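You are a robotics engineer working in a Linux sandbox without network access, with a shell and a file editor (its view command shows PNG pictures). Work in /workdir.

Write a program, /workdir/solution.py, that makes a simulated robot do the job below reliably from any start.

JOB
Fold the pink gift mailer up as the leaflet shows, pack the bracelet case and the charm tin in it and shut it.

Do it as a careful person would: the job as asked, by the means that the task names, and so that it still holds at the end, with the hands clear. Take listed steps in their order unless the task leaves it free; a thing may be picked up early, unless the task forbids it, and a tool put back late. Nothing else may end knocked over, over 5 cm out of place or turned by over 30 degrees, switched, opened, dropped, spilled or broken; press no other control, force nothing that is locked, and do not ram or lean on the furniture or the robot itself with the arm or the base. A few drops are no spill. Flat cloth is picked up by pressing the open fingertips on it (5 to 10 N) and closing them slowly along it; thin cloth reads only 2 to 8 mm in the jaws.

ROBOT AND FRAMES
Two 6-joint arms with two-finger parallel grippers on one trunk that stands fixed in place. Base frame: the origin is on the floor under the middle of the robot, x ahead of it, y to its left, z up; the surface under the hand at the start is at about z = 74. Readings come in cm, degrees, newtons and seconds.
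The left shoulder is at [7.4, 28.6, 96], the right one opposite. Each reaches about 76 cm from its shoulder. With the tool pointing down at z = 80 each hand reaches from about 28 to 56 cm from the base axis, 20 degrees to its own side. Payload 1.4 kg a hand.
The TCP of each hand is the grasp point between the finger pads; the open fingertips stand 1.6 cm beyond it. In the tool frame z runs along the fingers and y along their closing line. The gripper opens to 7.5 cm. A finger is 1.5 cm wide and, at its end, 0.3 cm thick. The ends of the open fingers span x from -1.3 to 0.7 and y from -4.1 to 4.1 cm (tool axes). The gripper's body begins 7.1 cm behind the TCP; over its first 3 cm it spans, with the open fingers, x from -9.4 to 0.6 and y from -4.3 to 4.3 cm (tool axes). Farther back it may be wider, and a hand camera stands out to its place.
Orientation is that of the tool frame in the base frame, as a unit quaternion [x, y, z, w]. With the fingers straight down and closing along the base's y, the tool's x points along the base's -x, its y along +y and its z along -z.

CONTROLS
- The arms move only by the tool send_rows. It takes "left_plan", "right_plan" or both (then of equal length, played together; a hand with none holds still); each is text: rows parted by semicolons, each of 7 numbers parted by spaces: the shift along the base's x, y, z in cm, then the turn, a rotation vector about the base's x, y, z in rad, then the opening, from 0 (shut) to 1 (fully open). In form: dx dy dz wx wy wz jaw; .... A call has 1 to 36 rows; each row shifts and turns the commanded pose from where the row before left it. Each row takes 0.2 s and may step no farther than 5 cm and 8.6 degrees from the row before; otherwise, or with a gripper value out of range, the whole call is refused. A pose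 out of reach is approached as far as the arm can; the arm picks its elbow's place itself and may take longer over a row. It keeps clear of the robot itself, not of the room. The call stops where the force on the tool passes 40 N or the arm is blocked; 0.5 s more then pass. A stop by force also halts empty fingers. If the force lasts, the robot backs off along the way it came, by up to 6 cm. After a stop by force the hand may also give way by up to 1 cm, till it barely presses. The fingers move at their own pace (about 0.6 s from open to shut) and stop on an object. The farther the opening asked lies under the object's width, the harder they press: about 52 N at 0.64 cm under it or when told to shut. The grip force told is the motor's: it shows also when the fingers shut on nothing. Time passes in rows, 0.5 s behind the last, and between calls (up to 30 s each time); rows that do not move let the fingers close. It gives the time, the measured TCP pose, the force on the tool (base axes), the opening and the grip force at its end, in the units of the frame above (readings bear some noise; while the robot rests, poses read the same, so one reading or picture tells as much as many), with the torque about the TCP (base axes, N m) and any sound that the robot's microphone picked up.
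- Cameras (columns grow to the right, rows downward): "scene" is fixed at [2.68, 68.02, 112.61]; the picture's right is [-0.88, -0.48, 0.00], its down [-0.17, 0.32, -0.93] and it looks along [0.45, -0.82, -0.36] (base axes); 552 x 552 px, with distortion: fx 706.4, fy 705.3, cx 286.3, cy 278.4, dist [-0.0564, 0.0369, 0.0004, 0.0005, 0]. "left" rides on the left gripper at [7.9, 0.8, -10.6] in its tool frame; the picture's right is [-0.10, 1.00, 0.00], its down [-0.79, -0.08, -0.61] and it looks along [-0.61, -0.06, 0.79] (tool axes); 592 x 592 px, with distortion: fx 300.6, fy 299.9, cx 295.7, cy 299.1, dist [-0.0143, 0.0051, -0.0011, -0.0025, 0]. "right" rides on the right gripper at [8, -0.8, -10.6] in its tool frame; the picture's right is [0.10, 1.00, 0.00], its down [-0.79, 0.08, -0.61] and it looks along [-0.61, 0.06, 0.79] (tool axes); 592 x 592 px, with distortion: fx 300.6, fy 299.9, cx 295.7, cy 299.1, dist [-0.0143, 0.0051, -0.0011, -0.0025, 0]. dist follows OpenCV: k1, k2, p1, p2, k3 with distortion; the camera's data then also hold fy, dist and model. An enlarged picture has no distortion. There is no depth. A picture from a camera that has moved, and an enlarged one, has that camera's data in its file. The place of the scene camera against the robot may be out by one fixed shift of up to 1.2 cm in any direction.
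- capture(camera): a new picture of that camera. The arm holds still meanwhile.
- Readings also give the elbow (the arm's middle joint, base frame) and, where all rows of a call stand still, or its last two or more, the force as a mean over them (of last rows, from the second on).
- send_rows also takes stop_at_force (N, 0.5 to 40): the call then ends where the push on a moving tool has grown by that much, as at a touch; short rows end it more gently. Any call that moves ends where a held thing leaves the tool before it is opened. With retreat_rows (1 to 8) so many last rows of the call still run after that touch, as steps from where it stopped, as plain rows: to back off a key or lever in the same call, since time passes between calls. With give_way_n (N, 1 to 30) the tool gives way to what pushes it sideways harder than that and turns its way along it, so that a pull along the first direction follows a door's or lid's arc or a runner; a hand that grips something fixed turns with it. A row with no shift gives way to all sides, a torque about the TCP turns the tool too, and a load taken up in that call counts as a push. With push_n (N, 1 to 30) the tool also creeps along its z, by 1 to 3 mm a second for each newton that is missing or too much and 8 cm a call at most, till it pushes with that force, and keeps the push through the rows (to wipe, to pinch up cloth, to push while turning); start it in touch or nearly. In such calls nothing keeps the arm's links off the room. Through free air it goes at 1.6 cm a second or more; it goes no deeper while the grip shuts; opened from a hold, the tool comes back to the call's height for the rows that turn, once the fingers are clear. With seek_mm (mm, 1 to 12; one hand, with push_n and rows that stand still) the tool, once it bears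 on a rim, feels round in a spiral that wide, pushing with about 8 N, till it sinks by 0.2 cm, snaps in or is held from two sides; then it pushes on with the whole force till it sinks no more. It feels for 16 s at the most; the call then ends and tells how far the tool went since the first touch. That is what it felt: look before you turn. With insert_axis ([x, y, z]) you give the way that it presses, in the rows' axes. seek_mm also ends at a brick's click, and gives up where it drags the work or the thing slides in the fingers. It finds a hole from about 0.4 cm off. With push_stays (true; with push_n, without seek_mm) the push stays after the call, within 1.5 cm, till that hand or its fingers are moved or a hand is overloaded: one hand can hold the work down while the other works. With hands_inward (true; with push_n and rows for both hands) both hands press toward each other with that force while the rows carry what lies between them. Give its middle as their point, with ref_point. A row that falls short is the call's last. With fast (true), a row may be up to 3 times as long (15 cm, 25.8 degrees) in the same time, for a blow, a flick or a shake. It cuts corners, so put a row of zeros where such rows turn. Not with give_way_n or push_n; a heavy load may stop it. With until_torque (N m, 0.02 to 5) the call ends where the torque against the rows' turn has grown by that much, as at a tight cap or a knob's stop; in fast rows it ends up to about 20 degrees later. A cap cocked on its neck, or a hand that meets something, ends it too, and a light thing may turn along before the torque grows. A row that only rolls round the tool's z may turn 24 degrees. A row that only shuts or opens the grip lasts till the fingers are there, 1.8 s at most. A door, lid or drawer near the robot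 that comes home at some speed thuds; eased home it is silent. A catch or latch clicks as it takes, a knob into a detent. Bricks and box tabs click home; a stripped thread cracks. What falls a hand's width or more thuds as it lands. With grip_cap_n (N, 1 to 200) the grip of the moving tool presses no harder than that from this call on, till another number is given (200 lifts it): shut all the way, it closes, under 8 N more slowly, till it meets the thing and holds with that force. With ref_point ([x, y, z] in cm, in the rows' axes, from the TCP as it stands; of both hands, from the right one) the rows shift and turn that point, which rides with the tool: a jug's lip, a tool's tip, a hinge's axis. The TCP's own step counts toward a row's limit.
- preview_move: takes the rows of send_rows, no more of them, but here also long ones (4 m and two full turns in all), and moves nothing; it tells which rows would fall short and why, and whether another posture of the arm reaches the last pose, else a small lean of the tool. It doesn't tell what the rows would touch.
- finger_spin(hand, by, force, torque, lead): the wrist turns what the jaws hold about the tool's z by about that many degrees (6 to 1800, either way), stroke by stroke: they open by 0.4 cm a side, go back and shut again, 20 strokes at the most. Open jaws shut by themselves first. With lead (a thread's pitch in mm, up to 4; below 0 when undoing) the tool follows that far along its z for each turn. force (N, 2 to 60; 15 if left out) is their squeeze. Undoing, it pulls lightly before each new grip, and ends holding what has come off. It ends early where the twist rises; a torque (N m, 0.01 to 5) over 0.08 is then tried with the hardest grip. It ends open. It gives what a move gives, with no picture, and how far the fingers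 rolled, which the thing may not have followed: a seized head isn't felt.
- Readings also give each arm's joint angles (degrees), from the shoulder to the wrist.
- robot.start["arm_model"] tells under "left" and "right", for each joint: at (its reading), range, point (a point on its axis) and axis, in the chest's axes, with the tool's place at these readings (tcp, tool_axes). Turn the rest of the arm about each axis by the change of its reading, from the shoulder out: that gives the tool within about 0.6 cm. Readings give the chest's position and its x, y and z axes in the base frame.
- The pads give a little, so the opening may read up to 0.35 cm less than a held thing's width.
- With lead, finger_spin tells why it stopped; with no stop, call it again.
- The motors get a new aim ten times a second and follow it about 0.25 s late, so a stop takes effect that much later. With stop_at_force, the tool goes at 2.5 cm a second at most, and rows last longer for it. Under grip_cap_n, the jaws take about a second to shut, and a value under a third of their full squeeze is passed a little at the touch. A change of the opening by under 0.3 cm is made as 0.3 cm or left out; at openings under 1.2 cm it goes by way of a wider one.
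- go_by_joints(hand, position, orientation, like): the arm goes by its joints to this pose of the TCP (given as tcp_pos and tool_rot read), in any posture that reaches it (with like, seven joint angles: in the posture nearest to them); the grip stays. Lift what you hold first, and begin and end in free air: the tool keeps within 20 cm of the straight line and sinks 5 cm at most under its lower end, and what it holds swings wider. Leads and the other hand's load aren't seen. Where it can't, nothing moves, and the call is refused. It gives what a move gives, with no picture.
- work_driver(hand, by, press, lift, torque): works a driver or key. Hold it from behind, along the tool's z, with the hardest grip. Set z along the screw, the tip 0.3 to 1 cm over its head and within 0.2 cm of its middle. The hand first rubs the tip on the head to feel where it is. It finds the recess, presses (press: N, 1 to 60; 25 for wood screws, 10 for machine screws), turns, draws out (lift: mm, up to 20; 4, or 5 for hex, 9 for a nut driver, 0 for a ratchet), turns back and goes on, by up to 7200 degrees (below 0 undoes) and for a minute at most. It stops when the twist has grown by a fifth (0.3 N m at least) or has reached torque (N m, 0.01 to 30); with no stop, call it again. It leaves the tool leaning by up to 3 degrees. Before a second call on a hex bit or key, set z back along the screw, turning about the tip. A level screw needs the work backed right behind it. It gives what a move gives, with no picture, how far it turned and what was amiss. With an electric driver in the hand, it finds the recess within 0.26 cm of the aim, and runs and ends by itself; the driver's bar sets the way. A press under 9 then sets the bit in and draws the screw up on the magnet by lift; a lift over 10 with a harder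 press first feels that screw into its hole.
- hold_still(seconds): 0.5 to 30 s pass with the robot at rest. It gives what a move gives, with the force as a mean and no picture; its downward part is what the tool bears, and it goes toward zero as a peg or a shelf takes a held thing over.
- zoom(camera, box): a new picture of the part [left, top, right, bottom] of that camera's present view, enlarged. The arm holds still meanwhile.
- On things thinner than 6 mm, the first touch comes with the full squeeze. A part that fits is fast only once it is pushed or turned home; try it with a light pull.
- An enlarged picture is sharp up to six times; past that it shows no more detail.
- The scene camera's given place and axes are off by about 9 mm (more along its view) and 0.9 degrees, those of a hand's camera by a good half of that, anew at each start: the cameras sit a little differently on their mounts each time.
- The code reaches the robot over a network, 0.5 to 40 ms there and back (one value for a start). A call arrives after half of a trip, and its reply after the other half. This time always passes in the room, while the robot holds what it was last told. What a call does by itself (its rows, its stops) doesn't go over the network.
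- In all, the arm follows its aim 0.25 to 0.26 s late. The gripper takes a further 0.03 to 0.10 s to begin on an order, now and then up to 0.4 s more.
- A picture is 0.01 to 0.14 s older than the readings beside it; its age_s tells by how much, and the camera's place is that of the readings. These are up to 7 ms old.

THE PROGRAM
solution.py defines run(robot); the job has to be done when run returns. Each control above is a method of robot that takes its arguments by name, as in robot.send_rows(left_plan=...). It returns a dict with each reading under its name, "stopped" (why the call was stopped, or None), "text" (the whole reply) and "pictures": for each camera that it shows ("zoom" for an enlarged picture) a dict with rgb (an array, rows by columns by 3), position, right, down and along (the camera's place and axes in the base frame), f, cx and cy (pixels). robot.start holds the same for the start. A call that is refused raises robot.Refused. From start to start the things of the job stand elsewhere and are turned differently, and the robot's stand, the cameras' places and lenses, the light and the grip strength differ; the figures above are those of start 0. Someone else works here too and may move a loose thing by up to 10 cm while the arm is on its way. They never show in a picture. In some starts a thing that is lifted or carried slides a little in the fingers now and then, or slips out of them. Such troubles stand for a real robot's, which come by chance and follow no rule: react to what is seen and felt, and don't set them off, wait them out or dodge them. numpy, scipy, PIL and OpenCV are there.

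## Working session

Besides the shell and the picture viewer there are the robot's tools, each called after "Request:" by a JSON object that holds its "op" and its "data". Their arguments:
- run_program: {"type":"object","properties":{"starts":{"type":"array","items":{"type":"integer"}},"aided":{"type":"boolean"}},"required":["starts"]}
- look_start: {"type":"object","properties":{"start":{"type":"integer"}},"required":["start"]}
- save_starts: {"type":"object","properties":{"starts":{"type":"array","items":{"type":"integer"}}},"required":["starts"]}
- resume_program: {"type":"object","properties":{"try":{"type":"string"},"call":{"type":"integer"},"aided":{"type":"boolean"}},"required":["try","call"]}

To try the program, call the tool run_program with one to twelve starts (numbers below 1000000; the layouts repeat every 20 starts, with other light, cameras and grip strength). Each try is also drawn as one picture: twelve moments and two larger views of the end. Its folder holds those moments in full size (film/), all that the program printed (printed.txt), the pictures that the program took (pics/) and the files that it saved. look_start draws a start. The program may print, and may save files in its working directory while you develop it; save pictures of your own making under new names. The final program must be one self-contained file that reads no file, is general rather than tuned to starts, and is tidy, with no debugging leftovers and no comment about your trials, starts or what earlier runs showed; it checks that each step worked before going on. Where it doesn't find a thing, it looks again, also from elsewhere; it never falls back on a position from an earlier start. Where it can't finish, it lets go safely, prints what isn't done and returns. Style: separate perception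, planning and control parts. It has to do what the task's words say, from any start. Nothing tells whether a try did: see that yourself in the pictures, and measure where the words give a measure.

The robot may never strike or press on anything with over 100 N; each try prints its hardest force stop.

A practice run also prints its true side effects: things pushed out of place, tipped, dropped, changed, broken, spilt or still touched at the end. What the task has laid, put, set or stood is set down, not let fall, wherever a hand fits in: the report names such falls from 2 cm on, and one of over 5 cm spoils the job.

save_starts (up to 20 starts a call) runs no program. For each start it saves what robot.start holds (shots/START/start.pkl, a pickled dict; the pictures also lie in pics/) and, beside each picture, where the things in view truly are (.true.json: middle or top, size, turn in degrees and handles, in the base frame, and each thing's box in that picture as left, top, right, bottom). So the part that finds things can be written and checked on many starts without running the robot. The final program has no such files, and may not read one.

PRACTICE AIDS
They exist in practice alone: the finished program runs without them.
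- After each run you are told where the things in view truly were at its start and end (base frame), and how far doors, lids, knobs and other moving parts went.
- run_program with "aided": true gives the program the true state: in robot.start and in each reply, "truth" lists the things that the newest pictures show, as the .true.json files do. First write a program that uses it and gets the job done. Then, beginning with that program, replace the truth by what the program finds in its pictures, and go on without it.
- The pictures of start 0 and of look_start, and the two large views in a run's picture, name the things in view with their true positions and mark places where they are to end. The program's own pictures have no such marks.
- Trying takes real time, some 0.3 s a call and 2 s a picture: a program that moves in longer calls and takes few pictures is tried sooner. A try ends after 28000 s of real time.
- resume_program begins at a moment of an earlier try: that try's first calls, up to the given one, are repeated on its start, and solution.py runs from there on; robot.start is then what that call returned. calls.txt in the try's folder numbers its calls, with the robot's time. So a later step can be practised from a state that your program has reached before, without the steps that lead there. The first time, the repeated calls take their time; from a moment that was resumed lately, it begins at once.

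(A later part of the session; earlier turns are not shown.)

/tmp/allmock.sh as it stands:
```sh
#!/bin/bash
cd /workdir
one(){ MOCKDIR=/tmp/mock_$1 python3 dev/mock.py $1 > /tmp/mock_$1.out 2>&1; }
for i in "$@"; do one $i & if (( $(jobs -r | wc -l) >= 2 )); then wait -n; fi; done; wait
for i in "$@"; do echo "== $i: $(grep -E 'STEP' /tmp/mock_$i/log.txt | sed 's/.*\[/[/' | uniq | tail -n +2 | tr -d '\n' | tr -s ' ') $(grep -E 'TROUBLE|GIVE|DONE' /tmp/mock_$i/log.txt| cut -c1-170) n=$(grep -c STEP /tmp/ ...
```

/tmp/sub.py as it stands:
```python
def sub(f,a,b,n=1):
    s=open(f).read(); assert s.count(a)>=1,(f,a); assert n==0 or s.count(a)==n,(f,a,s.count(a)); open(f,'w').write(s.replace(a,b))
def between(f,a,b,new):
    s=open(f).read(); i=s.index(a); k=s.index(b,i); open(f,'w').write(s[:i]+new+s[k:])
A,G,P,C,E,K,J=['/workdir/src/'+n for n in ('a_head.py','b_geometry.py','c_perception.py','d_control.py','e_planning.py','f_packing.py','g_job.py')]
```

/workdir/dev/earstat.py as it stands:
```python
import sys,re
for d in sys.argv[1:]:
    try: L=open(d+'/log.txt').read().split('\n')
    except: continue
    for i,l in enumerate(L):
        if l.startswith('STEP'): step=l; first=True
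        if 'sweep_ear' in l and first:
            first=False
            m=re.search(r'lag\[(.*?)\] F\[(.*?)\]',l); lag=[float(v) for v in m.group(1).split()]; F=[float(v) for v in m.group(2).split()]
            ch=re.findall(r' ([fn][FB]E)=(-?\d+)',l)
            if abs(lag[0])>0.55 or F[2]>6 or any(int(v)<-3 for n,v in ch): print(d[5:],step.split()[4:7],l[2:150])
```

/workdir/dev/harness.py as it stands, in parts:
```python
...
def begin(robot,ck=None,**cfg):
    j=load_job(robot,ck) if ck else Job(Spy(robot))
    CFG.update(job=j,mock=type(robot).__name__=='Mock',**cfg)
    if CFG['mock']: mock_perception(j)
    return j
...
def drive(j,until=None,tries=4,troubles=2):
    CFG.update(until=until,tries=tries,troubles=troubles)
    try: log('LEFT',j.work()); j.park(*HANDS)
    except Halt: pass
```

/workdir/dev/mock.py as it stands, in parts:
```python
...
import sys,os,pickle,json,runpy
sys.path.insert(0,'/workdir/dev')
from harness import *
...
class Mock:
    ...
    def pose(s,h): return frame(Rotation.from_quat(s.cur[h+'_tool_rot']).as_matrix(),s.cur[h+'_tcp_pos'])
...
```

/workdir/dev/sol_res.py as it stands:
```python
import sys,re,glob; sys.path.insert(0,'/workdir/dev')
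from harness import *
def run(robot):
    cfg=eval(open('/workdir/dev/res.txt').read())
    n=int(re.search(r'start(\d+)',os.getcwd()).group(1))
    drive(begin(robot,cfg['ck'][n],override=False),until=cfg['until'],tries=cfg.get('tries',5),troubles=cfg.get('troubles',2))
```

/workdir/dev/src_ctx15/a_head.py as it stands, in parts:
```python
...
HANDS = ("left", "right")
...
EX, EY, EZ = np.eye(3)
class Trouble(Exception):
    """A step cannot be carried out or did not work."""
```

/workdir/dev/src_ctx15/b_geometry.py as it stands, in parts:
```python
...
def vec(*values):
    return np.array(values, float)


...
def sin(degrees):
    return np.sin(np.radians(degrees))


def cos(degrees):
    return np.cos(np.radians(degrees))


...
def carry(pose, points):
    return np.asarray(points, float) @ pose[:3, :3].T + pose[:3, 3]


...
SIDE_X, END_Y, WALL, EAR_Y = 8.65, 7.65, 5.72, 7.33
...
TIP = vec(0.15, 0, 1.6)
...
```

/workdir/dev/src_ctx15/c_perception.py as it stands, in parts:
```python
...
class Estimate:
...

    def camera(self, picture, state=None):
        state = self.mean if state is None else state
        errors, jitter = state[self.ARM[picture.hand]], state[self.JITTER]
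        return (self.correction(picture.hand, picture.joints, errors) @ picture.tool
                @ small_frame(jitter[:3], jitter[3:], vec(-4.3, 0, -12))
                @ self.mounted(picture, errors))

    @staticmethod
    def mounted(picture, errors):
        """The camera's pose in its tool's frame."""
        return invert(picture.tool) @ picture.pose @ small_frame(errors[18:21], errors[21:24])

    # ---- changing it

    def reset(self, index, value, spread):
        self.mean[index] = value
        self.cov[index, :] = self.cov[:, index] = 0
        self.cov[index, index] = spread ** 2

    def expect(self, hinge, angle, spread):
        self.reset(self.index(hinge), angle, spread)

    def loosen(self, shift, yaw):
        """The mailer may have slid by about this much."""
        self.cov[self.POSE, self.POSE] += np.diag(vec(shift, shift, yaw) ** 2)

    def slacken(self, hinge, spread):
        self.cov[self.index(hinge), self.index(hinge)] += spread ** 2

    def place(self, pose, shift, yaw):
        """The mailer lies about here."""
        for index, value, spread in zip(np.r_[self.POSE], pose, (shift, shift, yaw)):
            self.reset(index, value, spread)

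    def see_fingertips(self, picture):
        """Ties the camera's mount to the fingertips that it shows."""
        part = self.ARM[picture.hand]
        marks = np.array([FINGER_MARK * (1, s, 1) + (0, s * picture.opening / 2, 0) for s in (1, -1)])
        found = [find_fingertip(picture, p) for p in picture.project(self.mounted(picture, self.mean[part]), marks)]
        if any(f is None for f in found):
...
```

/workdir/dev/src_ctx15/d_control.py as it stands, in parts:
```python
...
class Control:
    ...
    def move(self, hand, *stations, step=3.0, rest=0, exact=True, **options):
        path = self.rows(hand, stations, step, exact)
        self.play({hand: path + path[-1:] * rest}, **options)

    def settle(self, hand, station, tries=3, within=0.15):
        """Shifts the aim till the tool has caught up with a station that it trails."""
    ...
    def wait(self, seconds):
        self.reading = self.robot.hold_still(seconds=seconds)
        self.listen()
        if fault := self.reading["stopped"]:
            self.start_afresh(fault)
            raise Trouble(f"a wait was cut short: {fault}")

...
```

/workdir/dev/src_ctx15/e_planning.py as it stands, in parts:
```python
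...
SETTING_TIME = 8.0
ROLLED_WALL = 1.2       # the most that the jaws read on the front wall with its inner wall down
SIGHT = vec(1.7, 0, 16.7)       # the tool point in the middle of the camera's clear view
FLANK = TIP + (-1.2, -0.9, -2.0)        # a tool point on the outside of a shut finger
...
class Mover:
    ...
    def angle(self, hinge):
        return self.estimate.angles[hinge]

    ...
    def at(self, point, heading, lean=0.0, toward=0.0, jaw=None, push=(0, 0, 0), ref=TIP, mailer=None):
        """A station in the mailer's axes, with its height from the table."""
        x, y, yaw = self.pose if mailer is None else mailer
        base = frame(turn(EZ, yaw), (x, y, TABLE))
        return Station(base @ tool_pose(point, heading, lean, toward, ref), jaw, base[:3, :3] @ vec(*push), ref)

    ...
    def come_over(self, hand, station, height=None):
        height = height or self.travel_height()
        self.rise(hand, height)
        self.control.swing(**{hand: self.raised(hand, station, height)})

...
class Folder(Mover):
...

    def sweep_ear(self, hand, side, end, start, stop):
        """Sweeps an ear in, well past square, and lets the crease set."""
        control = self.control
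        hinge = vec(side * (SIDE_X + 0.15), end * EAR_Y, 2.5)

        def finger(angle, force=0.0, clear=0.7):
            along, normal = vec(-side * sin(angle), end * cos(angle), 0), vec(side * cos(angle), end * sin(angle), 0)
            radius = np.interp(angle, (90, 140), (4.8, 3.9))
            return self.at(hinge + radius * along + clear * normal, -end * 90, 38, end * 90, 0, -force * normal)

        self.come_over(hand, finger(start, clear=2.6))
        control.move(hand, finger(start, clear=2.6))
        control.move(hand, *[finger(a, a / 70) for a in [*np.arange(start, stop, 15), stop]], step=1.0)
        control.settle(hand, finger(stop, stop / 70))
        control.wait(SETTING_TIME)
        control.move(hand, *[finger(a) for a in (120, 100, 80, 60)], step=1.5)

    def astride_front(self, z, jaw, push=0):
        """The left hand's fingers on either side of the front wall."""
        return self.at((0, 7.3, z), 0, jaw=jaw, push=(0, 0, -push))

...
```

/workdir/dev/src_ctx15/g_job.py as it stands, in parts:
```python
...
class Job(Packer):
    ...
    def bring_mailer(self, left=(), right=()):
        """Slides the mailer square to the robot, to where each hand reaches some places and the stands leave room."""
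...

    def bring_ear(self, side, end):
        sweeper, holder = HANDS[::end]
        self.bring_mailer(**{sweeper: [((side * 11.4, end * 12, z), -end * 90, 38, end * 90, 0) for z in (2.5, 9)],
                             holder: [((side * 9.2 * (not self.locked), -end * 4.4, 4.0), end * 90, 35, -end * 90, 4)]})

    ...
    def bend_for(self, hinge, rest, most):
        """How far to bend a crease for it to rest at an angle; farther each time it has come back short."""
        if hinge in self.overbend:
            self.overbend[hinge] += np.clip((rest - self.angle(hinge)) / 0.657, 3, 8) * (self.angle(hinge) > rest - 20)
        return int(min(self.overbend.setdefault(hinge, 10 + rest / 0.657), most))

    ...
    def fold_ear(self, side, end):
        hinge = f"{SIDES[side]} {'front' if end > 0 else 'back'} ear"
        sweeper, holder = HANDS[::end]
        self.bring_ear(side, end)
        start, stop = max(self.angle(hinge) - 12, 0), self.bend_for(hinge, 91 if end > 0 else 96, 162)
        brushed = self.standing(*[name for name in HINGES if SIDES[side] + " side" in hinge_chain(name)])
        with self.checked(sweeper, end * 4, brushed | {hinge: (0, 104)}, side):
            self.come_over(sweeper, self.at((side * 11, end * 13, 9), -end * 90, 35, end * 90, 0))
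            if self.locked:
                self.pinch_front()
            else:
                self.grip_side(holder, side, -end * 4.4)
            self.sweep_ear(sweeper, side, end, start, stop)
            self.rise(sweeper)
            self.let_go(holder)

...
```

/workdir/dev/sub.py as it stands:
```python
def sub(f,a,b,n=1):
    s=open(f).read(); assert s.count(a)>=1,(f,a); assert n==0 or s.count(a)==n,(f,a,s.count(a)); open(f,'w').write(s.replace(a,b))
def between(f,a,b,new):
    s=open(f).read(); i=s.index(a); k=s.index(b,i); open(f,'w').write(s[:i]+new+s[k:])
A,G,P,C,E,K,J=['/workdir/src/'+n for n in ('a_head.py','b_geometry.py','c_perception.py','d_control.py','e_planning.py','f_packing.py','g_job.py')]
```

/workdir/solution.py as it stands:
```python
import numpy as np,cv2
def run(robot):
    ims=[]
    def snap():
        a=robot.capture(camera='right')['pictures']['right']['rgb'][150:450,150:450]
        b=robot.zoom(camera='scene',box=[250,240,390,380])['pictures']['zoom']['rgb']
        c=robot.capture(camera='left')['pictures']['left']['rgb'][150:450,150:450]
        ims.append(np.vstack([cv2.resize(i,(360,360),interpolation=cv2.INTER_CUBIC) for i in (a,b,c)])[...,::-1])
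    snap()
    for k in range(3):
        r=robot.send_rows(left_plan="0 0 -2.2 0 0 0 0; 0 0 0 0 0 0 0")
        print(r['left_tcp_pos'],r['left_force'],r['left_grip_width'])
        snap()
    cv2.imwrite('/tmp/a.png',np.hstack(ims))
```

```bash
cd /workdir; grep -n "LOOK #34[0-9]" runs/091_start201/log.txt | cut -c1-200; grep -B18 "LOOK #381" runs/075_start121/log.txt | cut -c1-170; for d in runs/075_* runs/077_* runs/085_*; do python3 dev/earstat.py $d; done 2>&1 | grep sweep | cut -c1-200
```

```text
301:LOOK #342 right FAILED pose[40.  11.1 -0.2] err[ 0.6  1.3 -0.2] fS=83(+0.8) fFE=95(-0.8) fBE=90(-90.2) nFE=83(+4.3)
304:LOOK #346 right ok pose[39.7 10.8  0.6] err[0.3 1.  0.6] fS=83(+0.3) fFE=95(+2.4) fBE=90(+0.7) nFE=83(+3.1)
  #361 come_over:120  l[11.1 13.4 9.4] lag[0.1 0.4 0.2] F[-10. -0. -0.] | 
  #362 come_over:120  r[9. -4.7 8.8] lag[-0.2 -0.3 -0.4] F[-1. -0. -1.] w4.00 g0 | 
  #363 grip_side:369  r[10.3 -4.1 4.8] lag[1.2 0.3 0.8] F[-7. -3. 3.] w4.02 g0 box 40.8 5.3 74.2 y0 t0 | fS=45
  #364 grip_side:370  r[9. -4.5 4.2] lag[0.1 -0.1 0.2] F[-8. -4. 2.] box 38.4 5.3 74.2 y-1 t0 | fS=41
  #365 come_over:120  l[11.6 12.6 9.3] lag[0.2 0.5 0. ] F[-11. -0. -0.] | 
  #366 sweep_ear:383  l[11.2 12.4 2.7] lag[-0.2 0.3 0.2] F[-1. -1. 3.] | 
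  #367 sweep_ear:384  l[6.9 3.9 3. ] lag[0.8 -0.5 0.5] F[-7. 2. 3.] box 36.5 -1.6 74.2 y14 t0 | fS=44
  #368 sweep_ear:385  l[6.1 4.3 2.3] lag[0.6 -0.4 0.2] F[6. -0. -2.] | 
  #369 sweep_ear:385  l[6.3 4.3 2.4] lag[0.8 -0.5 0.1] F[5. -1. -2.] | 
  #370 sweep_ear:385  l[6.3 4.4 2.5] lag[0.9 -0.5 0.2] F[8. -2. -3.] | 
  #372 sweep_ear:387  l[5.4 10.5 2.5] lag[0.4 0.1 0. ] F[-5. -0. 1.] | 
  #373 rise:115  l[5.4 10.4 8.9] lag[0.4 0.1 -0.4] F[1. -1. -2.] | 
  #374 let_go:140  r[8.7 -4.5 4. ] lag[-0.1 -0.1 -0. ] F[4. 1. 1.] w4.00 g0 box 35.6 -1.7 74.2 y15 t0 | fS=45
  #375 rise:115  r[9. -4.5 8.8] lag[0.1 -0.1 -0.5] F[-1. -1. -3.] w4.00 g0 | 
  #376 rise:115  r[8.9 -4.6 12.4] lag[0. -0.2 0.2] F[-9. -3. -0.] w4.00 g0 | 
  #377 park:128  r[-13.8 -44.2 17.7] lag[0.3 -0. -0.3] F[4. -1. 1.] w4.00 g0 | 
  #378 picture_from:196  l[0.5 3.1 2.7] lag[0.5 -0.9 -0.3] F[-0. 1. -2.] | 
  #380 picture_from:196  l[0.9 4. 3.2] lag[-0.1 -0. 0.2] F[-2. 3. 0.] | 
LOOK #381 left ok pose[36.4 -0.8 16.1] err[0.8 0.9 1.1] fS=45(-0.4) fFE=-1(-1.2)
075_start123 ['near', 'front', 'ear'] #324 sweep_ear:383  l[-12.3 12.5 2.6] lag[-0.9 0.4 0.1] F[1. 0. 3.] | 
075_start132 ['near', 'front', 'ear'] #247 sweep_ear:383  l[-12.1 12.4 2.6] lag[-0.7 0.3 0.1] F[0. 1. 2.] | 
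077_start142 ['near', 'front', 'ear'] #337 sweep_ear:383  l[-12.2 12.4 2.7] lag[-0.8 0.3 0.2] F[1. 2. 1.] | 
077_start142 ['far', 'front', 'ear'] #415 sweep_ear:383  l[10.8 12.4 2.9] lag[-0.6 0.3 0.4] F[-1. -0. 3.] | 
077_start150 ['near', 'front', 'ear'] #348 sweep_ear:383  l[-12. 12.3 2.6] lag[-0.6 0.2 0.1] F[0. 0. 2.] | 
077_start151 ['near', 'front', 'ear'] #418 sweep_ear:383  l[-12.3 12.5 2.8] lag[-0.9 0.4 0.3] F[-1. -1. 2.] | 
077_start151 ['far', 'front', 'ear'] #496 sweep_ear:383  l[10.8 12.6 2.6] lag[-0.6 0.5 0.1] F[-1. -1. 3.] box 32.2 6.2 74.2 y-1 t0 | 
085_start151 ['near', 'front', 'ear'] #392 sweep_ear:384  l[-12.3 12.5 2.6] lag[-0.9 0.4 0.1] F[1. -1. 2.] | 
085_start151 ['far', 'back', 'ear'] #516 sweep_ear:384  r[10.8 -12.7 2.6] lag[-0.6 -0.5 0.1] F[0. 0. 2.] | 
085_start153 ['far', 'front', 'ear'] #436 sweep_ear:384  l[10.8 12.6 2.6] lag[-0.6 0.5 0.1] F[-1. 0. 2.] | 
085_start157 ['near', 'front', 'ear'] #389 sweep_ear:384  l[-12.1 12.6 2.4] lag[-0.7 0.5 -0.1] F[0. -1. 3.] | 
```

```bash
cd /workdir; grep -B40 "#363 grip_side" runs/075_start121/log.txt | grep -E "LOOK|STEP|box|#36" | cut -c1-200; sed -n 100,160p src/f_packing.py
```

```text
  #322 grip_side:370  r[-8.9 -4.5 4. ] lag[-0. -0.1 0. ] F[-3. -2. 1.] w0.20 g54 box 41.1 5.1 74.2 y0 t0 | nS=87
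  #325 sweep_ear:384  l[-6.8 4.3 2.4] lag[-0.6 -0. -0.1] F[5. 1. -2.] box 41.7 4.8 74.1 y-1 t0 | nFE=164
LOOK #339 left ok pose[42.2  5.8 -0.3] err[0.6 0.9 0.7] nS=81(-0.3) nFE=90(+0.2)
STEP #339 fold the near back ear  t=581 [42.2  5.8 -0.3]
  #343 grip_side:370  l[-8.7 4.5 4. ] lag[0.1 0.1 0. ] F[-3. 0. 2.] w0.21 g57 box 42.0 4.8 74.2 y-1 t0 | nS=85
  #346 sweep_ear:384  r[-7.2 -4. 2.3] lag[-0.6 0. -0.2] F[6. 1. -2.] box 42.4 5.1 74.2 y0 t0 | nBE=167
LOOK #360 right ok pose[42.9  6.2  0.3] err[0.6 1.2 0.3] nS=82(-0.6) nFE=90(+3.4) nBE=92(+0.4)
STEP #360 fold the far front ear  t=628 [42.9  6.2  0.3]
  #361 come_over:120  l[11.1 13.4 9.4] lag[0.1 0.4 0.2] F[-10. -0. -0.] | 
  #362 come_over:120  r[9. -4.7 8.8] lag[-0.2 -0.3 -0.4] F[-1. -0. -1.] w4.00 g0 | 
  #363 grip_side:369  r[10.3 -4.1 4.8] lag[1.2 0.3 0.8] F[-7. -3. 3.] w4.02 g0 box 40.8 5.3 74.2 y0 t0 | fS=45

    def clear_way(self, goal):
        for thing in THINGS:
            for _ in range(3):
                if thing not in self.sightings or self.packed(thing) or not self.in_the_way(thing, self.sightings[thing][0], goal):
                    break
                place = spot = self.find_thing(thing)[0]
                outward = vec(0, np.sign(place[1] - goal[1] + 6))
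                while self.in_the_way(thing, spot, goal):
                    spot = spot + outward
                if spot is not place:
                    self.slide_thing(thing, spot + 2 * outward)
                    self.find_thing(thing)

    def slide_mailer(self, goal):
        """Draws the mailer over the table with a fingertip near a corner of its floor and one near a corner of its lid."""
        start, control, force = self.pose, self.control, 12
        corners = {"left": ((6.8, 5.8), (-6.8, 5.8), (5, 3.5), (-5, 3.5), (4, 1), (-4, 1), (0, 0)),
                   "right": ((-6.5, -25.8), (6.5, -25.8), (-4, -24), (4, -24), (0, -19))}

        def press(hand, share, height, grip, push=0):
            (spot, heading, lean), s = grip, OWN[hand]
            point, here, there = (self.at((*spot, 0), 0, mailer=start + part * (goal - start)).point[:2] for part in (share, 0, 1))
            way = unit(there - here) * min(4 * share, np.linalg.norm(there - here), 1)
            creep = 0.12 * (point - here) + 0.5 * way
            return on_table((*point + creep, CARD + height), -s * heading, lean, s * (180 - heading), 0, push * vec(*0.45 * way, -1))

        grips, lifts, walls = {}, {}, self.obstacles()
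        slip = min(1.5 / (np.linalg.norm(goal[:2] - start[:2]) + 0.1), 0.5)
        for hand in HANDS:
            choices = [(spot, heading, lean) for spot in corners[hand] for lean in (16, 8, 24) for heading in (70, 90, 50, 110)]
            grips[hand] = self.first_possible(hand, (
                (grip, [press(hand, share, height, grip, push) for share in (0, 1) for height, push in ((0, force), (7, 0))])
                for grip in choices if not any(touches(press(hand, share, 0, grip), walls, margin=1.0) for share in (0, slip))),
                walls[:0], 1.5)
            if grips[hand] is None:
                raise Trouble("the mailer is out of reach")
        self.park("right")
        for hand, grip in grips.items():
            self.come_over(hand, press(hand, 0, 4, grip), max(self.travel_height(), TABLE + 5))
            control.move(hand, press(hand, 0, 1.6, grip))
            control.settle(hand, press(hand, 0, 1.6, grip), tries=1)
            lifts[hand] = control.bear_down(hand, press(hand, 0, 0, grip, force), 1.0)
        count = 3 + int(max(np.abs(goal - start) / (2, 2, 5)))
        for share in np.linspace(0, 1, count)[1:]:
            control.move_both(step=0.6, **{hand: [press(hand, share, lifts[hand], grip, force)] for hand, grip in grips.items()})
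            for hand in HANDS:
                lifts[hand] += np.clip((control.force(hand)[2] - force) / 35, -0.3, 0.4)
        control.move_both(step=1, **{hand: [press(hand, 1, height, grip) for height in (1, 4)] for hand, grip in grips.items()})
        self.estimate.place(goal, 1.5, 5)

    def holds(self, thing):
        return abs(self.control.opening(thing.hand) - thing.width + 0.15) < 0.6

    def packed(self, thing):
        """Whether a thing lies within the tray, clear of where the wings and the flap go."""
        if thing not in self.sightings:
            return False
        u, v = self.in_mailer(thing.corners(*self.sightings[thing])).T
        return np.abs(u).max() < 7.3 and np.abs(v + 0.2).max() < 5.8
```

```bash
cd /workdir; cp -r src dev/src_ctx16; cat > /tmp/ed.py <<'EOF'
import sys; sys.path.insert(0,'/workdir/dev')
from sub import *
between(E,'    def sweep_ear(self','    def astride_front','''    @staticmethod
    def at_ear(side, end, angle, force=0.0, clear=0.7):
        """The place of a shut finger so far clear of an ear's outer face."""
        along, normal = vec(-side * sin(angle), end * cos(angle), 0), vec(side * cos(angle), end * sin(angle), 0)
        point = vec(side * (SIDE_X + 0.15), end * EAR_Y, 2.5) + np.interp(angle, (90, 140), (4.8, 3.9)) * along + clear * normal
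        return point, -end * 90, 38, end * 90, 0, -force * normal

    def sweep_ear(self, hand, side, end, start, stop):
        """Sweeps an ear in, well past square, and lets the crease set."""
        control = self.control

        def finger(*place):
            return self.at(*self.at_ear(side, end, *place))

        beside = finger(start, 0, EAR_BERTH)
        self.come_over(hand, beside)
        control.move(hand, beside)
        if carry(control.pose(hand), TIP)[2] > beside.point[2] + 0.9:
            raise Trouble("the finger came down on the ear")
        control.move(hand, *[finger(a, max(a, 0) / 70) for a in [*np.arange(start, stop, 15), stop]], step=1.0)
        control.settle(hand, finger(stop, stop / 70))
        control.wait(SETTING_TIME)
        control.move(hand, *[finger(a) for a in (120, 100, 80, 60)], step=1.5)

''')
sub(E,'SIGHT = vec(1.7','EAR_BERTH = 3.7         # how far outside an ear the finger comes down\nSIGHT = vec(1.7')
sub(J,'''    def bring_ear(self, side, end):
        sweeper, holder = HANDS[::end]
        self.bring_mailer(**{sweeper: [((side * 11.4, end * 12, z), -end * 90, 38, end * 90, 0) for z in (2.5, 9)],
''','''    def bring_ear(self, side, end, start):
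        sweeper, holder = HANDS[::end]
        point, *bearing = self.at_ear(side, end, start, 0, EAR_BERTH)
        self.bring_mailer(**{sweeper: [(point + lift * EZ, *bearing) for lift in (0, 6.5)],
''')
sub(J,'''        self.bring_ear(side, end)
        start, stop = max(self.angle(hinge) - 12, 0), self.bend_for(hinge, 91 if end > 0 else 96, 162)
''','''        start = (self.angle(hinge) - 12) * (abs(self.angle(hinge)) > 12)
        stop = self.bend_for(hinge, 91 if end > 0 else 96, 162)
        self.bring_ear(side, end, start)
''')
sub(J,'brushed | {hinge: (0, 104)}','brushed | {hinge: (-100, 104)}')
EOF
python3 /tmp/ed.py; cat dev/allmock.sh; sed -n 1,60p dev/mock.py
```

```text
#!/bin/bash
cd /workdir
one(){ SOL=/tmp/sol_mock.py MOCKDIR=/tmp/mock_$1 python3 dev/mock.py $1 > /tmp/mock_$1.out 2>&1; }
for i in "$@"; do one $i & if (( $(jobs -r | wc -l) >= 2 )); then wait -n; fi; done; wait
for i in "$@"; do echo "== $i: $(grep -E 'STEP' /tmp/mock_$i/log.txt | sed 's/.*\[/[/' | uniq | tail -n +2 | tr -d '\n' | tr -s ' ') $(grep -E 'TROUBLE|GIVE|DONE' /tmp/mock_$i/log.txt| cut -c1-170) n=$(grep -c STEP /tmp/mock_$i/log.txt)"; awk '/CLOSE/{for(i=1;i<=NF;i++){if($i=="hands")h=$(i+1); if($i=="body")b=$(i+1); if($i=="table")t=$(i+1); if($i=="stand")s=$(i+1)} if(h<3.5||b<0.5||t<0.7||s<0)print} /Error|Traceback/{print}' /tmp/mock_$i.out | head -${NL:-3}; done
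"""Dry run of solution.py on a purely kinematic robot (blank pictures): catches crashes and reach faults."""
import sys,os,pickle,json,runpy
sys.path.insert(0,'/workdir/dev')
from harness import *
from clear import *
CONTROL=[None]; AMP={}
import itertools; SIGNS=np.array(list(itertools.product((-1,1),repeat=6)))
_play=Control.play
def play(self,*a,**k): CONTROL[0]=self; return _play(self,*a,**k)
Control.play=play
class Mock:
    class Refused(Exception): pass
    def __init__(s,i,ck=None):
        s.start=pickle.load(open(f'/workdir/shots/{i}/start.pkl','rb')); T={}
        for c in ['scene','left','right']:
            for t in json.load(open(f'/workdir/shots/{i}/pics/000_{c}.true.json'))['things']: T[t['name']]=t
        s.start['truth']=list(T.values()); s.cur={k:v for k,v in s.start.items() if k!='pictures'}
        s.arms={h:Arm(s.start['arm_model'][h],np.array(s.start['chest position'])) for h in HANDS}
        s.mount={h:invert(s.pose(h))@Picture(s.start['pictures'][h],h,0,0,0).pose for h in HANDS}
        if ck:
            s.start['truth']=[]
            o=pickle.load(open(ck,'rb'))['obj']; c=getattr(o,'control',o); s.cur={k:v for k,v in c.reading.items() if k not in('pictures','truth')}
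        s.cur['text']=''; s.cur['stopped']=None; s.P={h:s.pose(h) for h in HANDS}
    def pose(s,h): return frame(Rotation.from_quat(s.cur[h+'_tool_rot']).as_matrix(),s.cur[h+'_tcp_pos'])
    def send_rows(s,left_plan=None,right_plan=None,**kw):
        s.cur=dict(s.cur); s.k=getattr(s,'k',0)+1
        R={h:np.array([[float(v) for v in r.split()] for r in pl.split(';')]) for h,pl in (('left',left_plan),('right',right_plan)) if pl}
        q={h:np.array(s.cur[h+'_joint angles'])[JOINTS] for h in HANDS}; n=len(next(iter(R.values()))); assert n<=36; G=[]
        for k in range(n):
            for h in R:
                r=R[h][k]; assert np.linalg.norm(r[:3])<=5 and np.degrees(np.linalg.norm(r[3:6]))<=8.6 and 0<=r[6]<=1,r
                s.P[h]=frame(cv2.Rodrigues(r[3:6])[0]@s.P[h][:3,:3],s.P[h][:3,3]+r[:3]); q[h]=s.arms[h].solve(s.P[h],q[h])
            C={h:s.arms[h].chain(q[h]) for h in HANDS}
            for h in R:
                p,pts,ax=C[h]; Jm=np.vstack([np.cross(ax,p[:3,3]-pts).T/100,ax.T]); Fm=np.linalg.inv(Jm.T)[:3]*vec(1,1,1,.12,.12,.12)
                a=np.linalg.norm(SIGNS@Fm.T,axis=1).max(); fr=[f.name for f in traceback.extract_stack() if '/src/' in f.filename and 'control' not in f.filename and f.name not in ('work','<lambda>')]
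                key=h[0]+' '+'>'.join(fr[-2:])
                if a>AMP.get(key,(0,))[0]: AMP[key]=(a,q[h].round(0))
            G.append((hand_gap(C['left'],C['right']),min(body_gap(C[h]) for h in R),min(np.vstack(hull(C[h][0],0)[1:])[:,2].min() for h in R)-TABLE,min(stand_gap(C[h],CFG['job'].room) for h in R)))
        G=np.min(G,0)
        if (G<(4.0,1.0,0.7,0.0)).any():
            fr=[f for f in traceback.extract_stack() if '/src/' in f.filename and 'control' not in f.filename and f.name not in ('work','<lambda>')]
            print('CLOSE call',s.k,list(R),'hands %.1f body %.1f table %.1f stand %.1f'%tuple(G),' > '.join('%s:%d'%(f.name,f.lineno) for f in fr))
        for h in R:
            s.cur[h+'_tcp_pos']=s.P[h][:3,3].tolist(); s.cur[h+'_tool_rot']=Rotation.from_matrix(s.P[h][:3,:3]).as_quat().tolist()
            s.cur[h+'_joint angles']=np.insert(q[h],2,0).tolist(); s.cur[h+'_grip_width']=R[h][-1,6]*7.5
            s.cur.pop(h+'_mean force',None); st=CONTROL[0].station[h]; s.cur[h+'_force']=list(-st.push+(0,0,10*(not st.push.any() and any(f.name=='feel_down' for f in traceback.extract_stack()))))
            if any(f.name=='lift_edge' for f in traceback.extract_stack()): s.cur[h+'_grip_width']=max(6.5,s.cur[h+'_grip_width'])
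        s.cur['t']+=0.2*n+0.5
        return s.cur
    def hold_still(s,seconds): return s.cur
    def go_by_joints(s,hand,**k): s.P[hand]=s.pose(hand); return s.cur
    def capture(s,camera):
        p=dict(s.start['pictures'][camera]); p['rgb']=p['rgb']*0+100
        if camera!='scene':
            T=s.P[camera]@s.mount[camera]; p.update(position=T[:3,3],right=T[:3,0],down=T[:3,1],along=T[:3,2])
        return dict(text='',stopped=None,pictures={camera:p,'zoom':p})
    def zoom(s,camera,box): return s.capture(camera)
if __name__=='__main__':
    sys.argv[2:]=[os.path.abspath(a) for a in sys.argv[2:]]; D=os.environ.get('MOCKDIR','/tmp/mock'); os.makedirs(D,exist_ok=True); os.chdir(D)
```

```bash
cd /workdir; cat /tmp/sol_mock.py; time NL=4 dev/allmock.sh 0 1 2 3 4 5 6 7 8 9 10 11 12 13 14 15 16 17 18 19 2>&1 | cut -c1-250
```

```text
import sys,re; sys.path.insert(0,'/workdir/dev')
from harness import *
def run(robot): drive(begin(robot),tries=5,troubles=4)
== 0: [ 41.2 -7.4 -25. ][35. 6. 0.][40. 6. 0.][36. 6. 0.][38. 6. 0.] DONE #736 t=1035 n=18
CLOSE call 291 ['right'] hands 2.8 body 4.2 table 7.2 stand 18.4 fold_front:123 > work_wall_down:458
CLOSE call 292 ['right'] hands 2.4 body 4.2 table 5.9 stand 18.1 fold_front:123 > work_wall_down:459
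CLOSE call 293 ['right'] hands 2.7 body 3.5 table 2.0 stand 17.8 fold_front:123 > work_wall_down:461
CLOSE call 294 ['left'] hands 3.2 body 11.5 table 10.9 stand 9.5 fold_front:123 > work_wall_down:462
== 1: [43.4 15.3 29. ][41. 12. 0.][41. 6. 0.] DONE #707 t=996 n=18
CLOSE call 1 ['left', 'right'] hands 50.5 body -0.9 table 26.8 stand 9.0 survey:251 > pictures_of_table:230 > park:130
CLOSE call 234 ['right'] hands 2.8 body 7.2 table 7.4 stand 24.2 fold_front:123 > work_wall_down:458
CLOSE call 235 ['right'] hands 2.5 body 7.2 table 6.1 stand 23.9 fold_front:123 > work_wall_down:459
CLOSE call 236 ['right'] hands 2.7 body 6.5 table 1.6 stand 23.4 fold_front:123 > work_wall_down:461
== 2: [33.1 -1. 25. ][30. 6. 0.][40. 6. 0.][38. 6. 0.][31. 6. 0.][38. 6. 0.][32. 6. 0.][39. 6. 0.] DONE #820 t=1149 n=18
CLOSE call 260 ['right'] hands 3.4 body 13.1 table 4.3 stand 6.3 fold_ear:112 > sweep_ear:393
CLOSE call 315 ['right'] hands 2.8 body 4.2 table 7.2 stand 13.4 fold_front:123 > work_wall_down:458
CLOSE call 316 ['right'] hands 2.4 body 4.2 table 5.9 stand 13.1 fold_front:123 > work_wall_down:459
CLOSE call 317 ['right'] hands 2.7 body 3.5 table 2.0 stand 12.8 fold_front:123 > work_wall_down:461
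== 3: [31.2 3.2 10. ][29. 6. 0.][40. 6. 0.][37. 6. 0.][30. 6. 0.][38. 6. 0.][31. 6. 0.][39. 6. 0.] DONE #808 t=1141 n=19
CLOSE call 244 ['right'] hands 3.4 body 12.1 table 4.3 stand 6.3 fold_ear:112 > sweep_ear:393
CLOSE call 300 ['right'] hands 2.8 body 4.2 table 7.2 stand 12.4 fold_front:123 > work_wall_down:458
CLOSE call 301 ['right'] hands 2.4 body 4.2 table 5.9 stand 12.1 fold_front:123 > work_wall_down:459
CLOSE call 302 ['right'] hands 2.7 body 3.5 table 2.0 stand 11.8 fold_front:123 > work_wall_down:461
== 4: [45.8 0.4 -3. ][38. 6. 0.][40. 6. 0.] DONE #704 t=979 n=19
CLOSE call 249 ['right'] hands 2.8 body 6.2 table 7.2 stand 19.4 fold_front:123 > work_wall_down:458
CLOSE call 250 ['right'] hands 2.4 body 6.2 table 6.0 stand 19.1 fold_front:123 > work_wall_down:459
CLOSE call 251 ['right'] hands 2.7 body 5.5 table 2.0 stand 18.8 fold_front:123 > work_wall_down:461
CLOSE call 252 ['left'] hands 3.2 body 13.5 table 11.0 stand 10.5 fold_front:123 > work_wall_down:462
== 5: [ 36.6 1.1 -22. ][32. 6. 0.][40. 6. 0.][33. 6. 0.][38. 6. 0.][34. 6. 0.][39. 6. 0.] DONE #793 t=1115 n=18
CLOSE call 294 ['right'] hands 2.8 body 4.2 table 7.2 stand 15.4 fold_front:123 > work_wall_down:458
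CLOSE call 295 ['right'] hands 2.4 body 4.2 table 5.9 stand 15.1 fold_front:123 > work_wall_down:459
CLOSE call 296 ['right'] hands 2.7 body 3.5 table 2.0 stand 14.8 fold_front:123 > work_wall_down:461
CLOSE call 297 ['left'] hands 3.2 body 11.5 table 10.9 stand 6.5 fold_front:123 > work_wall_down:462
== 6: [41.1 7.3 11. ][36. 6. 0.][40. 6. 0.][37. 6. 0.][39. 6. 0.] DONE #739 t=1037 n=18
CLOSE call 270 ['right'] hands 2.8 body 3.2 table 7.2 stand 20.4 fold_front:123 > work_wall_down:458
CLOSE call 271 ['right'] hands 2.4 body 3.2 table 5.9 stand 20.1 fold_front:123 > work_wall_down:459
CLOSE call 272 ['right'] hands 2.7 body 2.5 table 2.0 stand 19.8 fold_front:123 > work_wall_down:461
CLOSE call 273 ['left'] hands 3.2 body 10.5 table 10.9 stand 11.5 fold_front:123 > work_wall_down:462
== 7: [35.2 -0.4 -1. ][33. 6. 0.][40. 6. 0.][34. 6. 0.][38. 6. 0.][35. 6. 0.][39. 6. 0.] DONE #805 t=1126 n=18
CLOSE call 303 ['right'] hands 2.8 body 4.2 table 7.2 stand 16.4 fold_front:123 > work_wall_down:458
CLOSE call 304 ['right'] hands 2.4 body 4.2 table 5.9 stand 16.1 fold_front:123 > work_wall_down:459
CLOSE call 305 ['right'] hands 2.7 body 3.5 table 2.0 stand 15.8 fold_front:123 > work_wall_down:461
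CLOSE call 306 ['left'] hands 3.2 body 11.5 table 10.9 stand 7.5 fold_front:123 > work_wall_down:462
== 8: [ 40.2 -0.7 -15. ][35. 6. 0.][40. 6. 0.][36. 6. 0.][38. 6. 0.] DONE #725 t=1020 n=18
CLOSE call 280 ['right'] hands 2.8 body 4.2 table 7.2 stand 18.4 fold_front:123 > work_wall_down:458
CLOSE call 281 ['right'] hands 2.4 body 4.2 table 5.9 stand 18.1 fold_front:123 > work_wall_down:459
CLOSE call 282 ['right'] hands 2.7 body 3.5 table 2.0 stand 17.8 fold_front:123 > work_wall_down:461
CLOSE call 283 ['left'] hands 3.2 body 11.5 table 10.9 stand 9.5 fold_front:123 > work_wall_down:462
== 9: [38.3 -3. 18. ][33. 6. 0.][40. 6. 0.][34. 6. 0.][38. 6. 0.][35. 6. 0.][39. 6. 0.] DONE #802 t=1125 n=18
CLOSE call 302 ['right'] hands 2.8 body 4.2 table 7.2 stand 16.4 fold_front:123 > work_wall_down:458
CLOSE call 303 ['right'] hands 2.4 body 4.2 table 5.9 stand 16.1 fold_front:123 > work_wall_down:459
CLOSE call 304 ['right'] hands 2.7 body 3.5 table 2.0 stand 15.8 fold_front:123 > work_wall_down:461
CLOSE call 305 ['left'] hands 3.2 body 11.5 table 10.9 stand 7.5 fold_front:123 > work_wall_down:462
== 10: [32.3 10.9 -7. ][30. 6. 0.][40. 6. 0.][38. 6. 0.][31. 6. 0.][38. 6. 0.][32. 6. 0.][39. 6. 0.] DONE #820 t=1152 n=18
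CLOSE call 260 ['right'] hands 3.4 body 13.1 table 4.3 stand 6.3 fold_ear:112 > sweep_ear:393
CLOSE call 315 ['right'] hands 2.8 body 4.2 table 7.2 stand 13.4 fold_front:123 > work_wall_down:458
CLOSE call 316 ['right'] hands 2.4 body 4.2 table 5.9 stand 13.1 fold_front:123 > work_wall_down:459
CLOSE call 317 ['right'] hands 2.7 body 3.5 table 2.0 stand 12.8 fold_front:123 > work_wall_down:461
== 11: [ 32.3 -1.7 -12. ][28. 6. 0.][40. 6. 0.][37. 6. 0.][30. 6. 0.][38. 6. 0.][31. 6. 0.][39. 6. 0.] DONE #811 t=1155 n=18
CLOSE call 255 ['right'] hands 3.4 body 12.1 table 4.3 stand 5.8 fold_ear:112 > sweep_ear:393
CLOSE call 311 ['right'] hands 2.8 body 4.2 table 7.2 stand 11.9 fold_front:123 > work_wall_down:458
CLOSE call 312 ['right'] hands 2.4 body 4.2 table 5.9 stand 11.6 fold_front:123 > work_wall_down:459
CLOSE call 313 ['right'] hands 2.7 body 3.5 table 2.0 stand 11.3 fold_front:123 > work_wall_down:461
== 12: [ 45.3 4.5 -20. ][39. 9. 0.] DONE #665 t=941 n=19
CLOSE call 223 ['right'] hands 2.8 body 5.2 table 7.3 stand 23.9 fold_front:123 > work_wall_down:458
CLOSE call 224 ['right'] hands 2.5 body 5.2 table 6.0 stand 23.6 fold_front:123 > work_wall_down:459
CLOSE call 225 ['right'] hands 2.7 body 4.5 table 1.8 stand 23.2 fold_front:123 > work_wall_down:461
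CLOSE call 226 ['left'] hands 3.2 body 12.5 table 10.9 stand 14.9 fold_front:123 > work_wall_down:462
== 13: [36.3 -1.9 10. ][28. 6. 0.][40. 6. 0.][37. 6. 0.][29. 6. 0.][38. 6. 0.][30. 6. 0.][39. 6. 0.] DONE #828 t=1180 n=19
CLOSE call 40 ['right'] hands 20.7 body 21.1 table 6.7 stand -0.1 set_out:76 > bring_side:41 > bring_mailer:38 > slide_mailer:142
CLOSE call 258 ['right'] hands 3.4 body 11.1 table 4.3 stand 6.1 fold_ear:112 > sweep_ear:393
CLOSE call 314 ['right'] hands 2.8 body 4.2 table 7.2 stand 11.1 fold_front:123 > work_wall_down:458
CLOSE call 315 ['right'] hands 2.4 body 4.2 table 5.9 stand 10.8 fold_front:123 > work_wall_down:459
== 14: [38.2 3.9 -3. ][34. 6. 0.][40. 6. 0.][35. 6. 0.][38. 6. 0.][36. 6. 0.][39. 6. 0.] DONE #773 t=1085 n=18
CLOSE call 280 ['right'] hands 2.8 body 4.2 table 7.2 stand 17.4 fold_front:123 > work_wall_down:458
CLOSE call 281 ['right'] hands 2.4 body 4.2 table 5.9 stand 17.1 fold_front:123 > work_wall_down:459
CLOSE call 282 ['right'] hands 2.7 body 3.5 table 2.0 stand 16.8 fold_front:123 > work_wall_down:461
CLOSE call 283 ['left'] hands 3.2 body 11.5 table 10.9 stand 8.5 fold_front:123 > work_wall_down:462
== 15: [ 42.7 2.5 -11. ][37. 6. 0.][40. 6. 0.][38. 6. 0.] DONE #699 t=976 n=18
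CLOSE call 258 ['right'] hands 2.8 body 4.2 table 7.2 stand 20.4 fold_front:123 > work_wall_down:458
CLOSE call 259 ['right'] hands 2.4 body 4.2 table 5.9 stand 20.1 fold_front:123 > work_wall_down:459
CLOSE call 260 ['right'] hands 2.7 body 3.5 table 2.0 stand 19.8 fold_front:123 > work_wall_down:461
CLOSE call 261 ['left'] hands 3.2 body 11.5 table 10.9 stand 11.5 fold_front:123 > work_wall_down:462
== 16: [39.7 8.4 7. ][33. 6. 0.][40. 6. 0.][34. 6. 0.][38. 6. 0.][35. 6. 0.][39. 6. 0.] DONE #777 t=1093 n=18
CLOSE call 283 ['right'] hands 2.8 body 4.2 table 7.2 stand 16.4 fold_front:123 > work_wall_down:458
CLOSE call 284 ['right'] hands 2.4 body 4.2 table 5.9 stand 16.1 fold_front:123 > work_wall_down:459
CLOSE call 285 ['right'] hands 2.7 body 3.5 table 2.0 stand 15.8 fold_front:123 > work_wall_down:461
CLOSE call 286 ['left'] hands 3.2 body 11.5 table 10.9 stand 7.5 fold_front:123 > work_wall_down:462
== 17: [ 33.8 0.1 -29. ][34. 6. 0.][40. 6. 0.][35. 6. 0.][38. 6. 0.][36. 6. 0.][39. 6. 0.] DONE #791 t=1112 n=18
CLOSE call 294 ['right'] hands 2.8 body 4.2 table 7.2 stand 17.4 fold_front:123 > work_wall_down:458
CLOSE call 295 ['right'] hands 2.4 body 4.2 table 5.9 stand 17.1 fold_front:123 > work_wall_down:459
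CLOSE call 296 ['right'] hands 2.7 body 3.5 table 2.0 stand 16.8 fold_front:123 > work_wall_down:461
CLOSE call 297 ['left'] hands 3.2 body 11.5 table 10.9 stand 8.5 fold_front:123 > work_wall_down:462
== 18: [40.1 6.6 21. ][37. 6. 0.][40. 6. 0.][38. 6. 0.] DONE #702 t=983 n=18
CLOSE call 260 ['right'] hands 2.8 body 4.2 table 7.2 stand 20.4 fold_front:123 > work_wall_down:458
CLOSE call 261 ['right'] hands 2.4 body 4.2 table 5.9 stand 20.1 fold_front:123 > work_wall_down:459
CLOSE call 262 ['right'] hands 2.7 body 3.5 table 2.0 stand 19.8 fold_front:123 > work_wall_down:461
CLOSE call 263 ['left'] hands 3.2 body 11.5 table 10.9 stand 11.5 fold_front:123 > work_wall_down:462
== 19: [47.6 19.2 14. ][41. 12. 0.][41. 6. 0.] DONE #702 t=988 n=18
CLOSE call 231 ['right'] hands 2.8 body 7.2 table 7.4 stand 24.2 fold_front:123 > work_wall_down:458
CLOSE call 232 ['right'] hands 2.5 body 7.2 table 6.1 stand 23.9 fold_front:123 > work_wall_down:459
CLOSE call 233 ['right'] hands 2.7 body 6.5 table 1.6 stand 23.4 fold_front:123 > work_wall_down:461
CLOSE call 234 ['left'] hands 3.2 body 14.5 table 11.0 stand 15.0 fold_front:123 > work_wall_down:462
real	3m15.558s
user	6m14.306s
sys	0m1.802s
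```

```bash
cd /workdir; cp dev/sol_res.py solution.py; echo "{'ck':{211:'/workdir/runs/091_start211/ck_451.pkl'},'until':'roll','tries':4,'troubles':2}" > dev/res.txt
```

```text
(no output)
```

Request:
{"op": "resume_program", "data": {"try": "091_start211", "call": 451, "aided": true}}

```text
start 211: the program ran to its end; ended at 940 s after 95 calls; force stops 0; side effects: none; picture: runs/093_start211/film.png
truly, at the start (base frame, cm): pink gift mailer middle [32.3, -1.7, 74.1], turned 168.0 degrees; bracelet case middle [36.0, -46.5, 74.9], turned 1.0 degrees; pink gift mailer inside top [32.3, -1.9, 74.3], turned 168.0 degrees; charm tin middle [25.7, 30.0, 74.8], turned -16.0 degrees; pink gift mailer lid middle [28.1, -21.8, 74.1], turned to 0.0 degrees (shut 90.0, open 0.0); pink gift mailer left lid wing middle [38.2, -24.3, 74.1], turned to 0.0 degrees (shut 90.0, open 0.0); pink gift mailer right front ear middle [23.1, 10.7, 74.1], turned to -0.0 degrees (shut 90.0, open 0.0); pink gift mailer back wall middle [30.2, -12.0, 74.1], turned to -0.0 degrees (shut 90.0, open 0.0); pink gift mailer left back ear middle [41.5, -14.1, 74.1], turned to 0.0 degrees (shut 90.0, open 0.0); pink gift mailer lid flap middle [26.2, -31.2, 74.1], turned to 0.0 degrees (shut 90.0, open 0.0); pink gift mailer front wall middle [34.4, 8.6, 74.1], turned to -0.0 degrees (shut 90.0, open 0.0); pink gift mailer right side middle [21.0, 0.6, 74.1], turned to -0.0 degrees (shut 90.0, open 0.0); pink gift mailer wall top middle [35.1, 11.7, 74.1], turned to -0.0 degrees (shut 90.0, open 0.0); pink gift mailer inner wall middle [35.7, 14.8, 74.1], turned to -0.0 degrees (shut 90.0, open 0.0); pink gift mailer right lid wing middle [17.9, -20.0, 74.1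], turned to 0.0 degrees (shut 90.0, open 0.0); mailer leaflet middle [59.0, -23.9, 87.3], turned -96.0 degrees
truly, at the end (base frame, cm): pink gift mailer middle [31.2, 6.4, 74.2], turned 178.0 degrees; bracelet case middle [36.0, -46.5, 74.9], turned 1.0 degrees; pink gift mailer inside top [31.2, 6.3, 74.3], turned 178.0 degrees; pink gift mailer right front ear middle [25.3, 14.1, 77.4], turned to 88.8 degrees (shut 90.0, open 0.0); pink gift mailer left front ear middle [37.5, 13.6, 77.2], turned to 87.3 degrees (shut 90.0, open 0.0); pink gift mailer right side middle [22.1, 6.8, 77.0], turned to 80.5 degrees (shut 90.0, open 0.0); pink gift mailer left side middle [40.1, 6.1, 77.0], turned to 85.1 degrees (shut 90.0, open 0.0); pink gift mailer front wall middle [31.7, 17.0, 74.2], turned to 0.0 degrees (shut 90.0, open 0.0); pink gift mailer right back ear middle [24.7, -0.8, 77.4], turned to 87.6 degrees (shut 90.0, open 0.0); pink gift mailer left back ear middle [36.9, -0.8, 77.2], turned to 95.8 degrees (shut 90.0, open 0.0); pink gift mailer wall top middle [31.8, 20.1, 74.2], turned to 0.4 degrees (shut 90.0, open 0.0); pink gift mailer inner wall middle [31.9, 23.2, 74.9], turned to 15.8 degrees (shut 90.0, open 0.0); pink gift mailer lid flap middle [30.1, -23.6, 74.2], turned to 0.2 degrees (shut 90.0, open 0.0); pink gift mailer back wall middle [30.8, -4.1, 74.2], turned to 0.0 degrees (shut 90.0, open 0.0); pink gift mailer lid middle [30.4, -14.1, 74.2], turned to -0.0 degrees (shut 90.0, open 0.0); pink gift mailer left lid wing middle [40.8, -14.8, 74.2], turned to 0.4 degrees (shut 90.0, open 0.0)
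truly, parts that move: pink gift mailer lid turns from 90 (shut) to 0 (open) degrees: 0 at the start, -0.3 to 0 on the way, -0 at the end; pink gift mailer left lid wing turns from 90 (shut) to 0 (open) degrees: 0 at the start, 0 to 0.5 on the way, 0.4 at the end; pink gift mailer right front ear turns from 90 (shut) to 0 (open) degrees: -0 at the start, -4.6 to 160.8 on the way, 88.8 at the end; pink gift mailer back wall turns from 90 (shut) to 0 (open) degrees: -0 at the start, -0.1 to 0.3 on the way, 0 at the end; pink gift mailer left back ear turns from 90 (shut) to 0 (open) degrees: 0 at the start, -17 to 170.4 on the way, 95.8 at the end; pink gift mailer lid flap turns from 90 (shut) to 0 (open) degrees: 0 at the start, 0 to 0.3 on the way, 0.2 at the end; pink gift mailer front wall turns from 90 (shut) to 0 (open) degrees: -0 at the start, -0.2 to 0.1 on the way, 0 at the end; pink gift mailer right side turns from 90 (shut) to 0 (open) degrees: -0 at the start, -0 to 136.6 on the way, 80.5 at the end
```

```bash
cd /workdir; grep -E "sweep_ear|LOOK" runs/093_start211/log.txt | cut -c1-170 | head -20; cat > dev/sol_res.py <<'EOF'
import sys,re,glob; sys.path.insert(0,'/workdir/dev')
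from harness import *
def run(robot):
    cfg=eval(open('/workdir/dev/res.txt').read())
    n=int(re.search(r'start(\d+)',os.getcwd()).group(1))
    j=begin(robot,cfg['ck'][n],override=False)
    exec(cfg.get('pre',''),globals()|{'j':j})
    drive(j,until=cfg['until'],tries=cfg.get('tries',5),troubles=cfg.get('troubles',2))
EOF
cp dev/sol_res.py solution.py; echo "{'ck':{211:'/workdir/runs/091_start211/ck_507.pkl'},'until':'roll','tries':4,'troubles':2,'pre':'j.estimate.expect(\"far front ear\",-83,1)'}" > dev/res.txt
```

```text
LOOK #486 left ok pose[30.3  6.2 -1.9] err[-0.6 -0.1  1.1] fFE=-5(+4.3) fBE=-5(+4.5) nFE=89(-5.4) nBE=88(+4.1)
  #492 sweep_ear:390  l[12. 12.8 2.4] lag[-0.5 0.6 -0.1] F[0. -0. 3.] | 
  #493 sweep_ear:393  l[6.3 4.7 2.8] lag[0.2 0.3 0.3] F[-4. 2. 2.] box 31.0 6.3 74.2 y-2 t0 | fFE=136
  #494 sweep_ear:394  l[6.5 4.4 2.7] lag[0.5 0.2 0.4] F[0. 2. 2.] | fFE=142
  #495 sweep_ear:394  l[6.1 4.4 2.4] lag[0.4 0.2 0.3] F[3. 1. -1.] | fFE=138
  #497 sweep_ear:396  l[5.2 10.8 2.5] lag[0.3 0.5 -0. ] F[-5. -1. 2.] | fFE=80
LOOK #506 left ok pose[30.7  6.2 -1.5] err[-0.3 -0.   0.5] fS=85(+0.3) fFE=80(+3.1) fBE=-5(+4.5) nFE=89(-5.9) nBE=88(+3.5)
  #512 sweep_ear:390  r[12.2 -12.4 2.6] lag[-0.3 -0.2 0.1] F[-1. 0. 2.] | 
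  #513 sweep_ear:393  r[7.1 -3.8 3. ] lag[0.6 0.3 0.5] F[-7. -5. 4.] box 30.8 6.1 74.1 y0 t0 | fBE=170
  #514 sweep_ear:394  r[6.7 -3.9 2.6] lag[0.6 0.4 0.4] F[1. 1. 2.] | fBE=166
  #515 sweep_ear:394  r[6.7 -4. 2.4] lag[0.7 0.5 0.3] F[3. 2. -1.] | fBE=165
  #516 sweep_ear:394  r[6.7 -3.9 2.4] lag[0.8 0.6 0.3] F[3. 1. -2.] | 
  #518 sweep_ear:396  r[5.3 -10.2 2.3] lag[0.3 0.1 -0.2] F[3. 2. -4.] | fBE=96
LOOK #527 right ok pose[30.5  5.5 -1.2] err[-0.3 -0.6 -1.2] I=16(-2.7) fS=85(+1.1) fFE=75(+1.2) fBE=96(-0.2) nFE=89(-2.8)
  #533 sweep_ear:390  l[5.7 13.5 2.8] lag[-0.4 0.7 0.3] F[-1. -2. 2.] | 
  #534 sweep_ear:393  l[7.3 4.1 2.9] lag[0.7 0. 0.4] F[-5. 1. 2.] | fFE=157
  #535 sweep_ear:394  l[6.6 4.2 2.4] lag[0.7 0.1 0.2] F[4. 1. -0.] | fFE=151
  #537 sweep_ear:396  l[5. 10.9 2.4] lag[0. 0.6 -0.1] F[-5. -1. 2.] | fFE=87
LOOK #546 left ok pose[31.   6.4 -1.4] err[-0.2  0.   0.6] fS=85(+1.0) fFE=87(+0.3) fBE=96(+0.9) nFE=89(-2.8)
```

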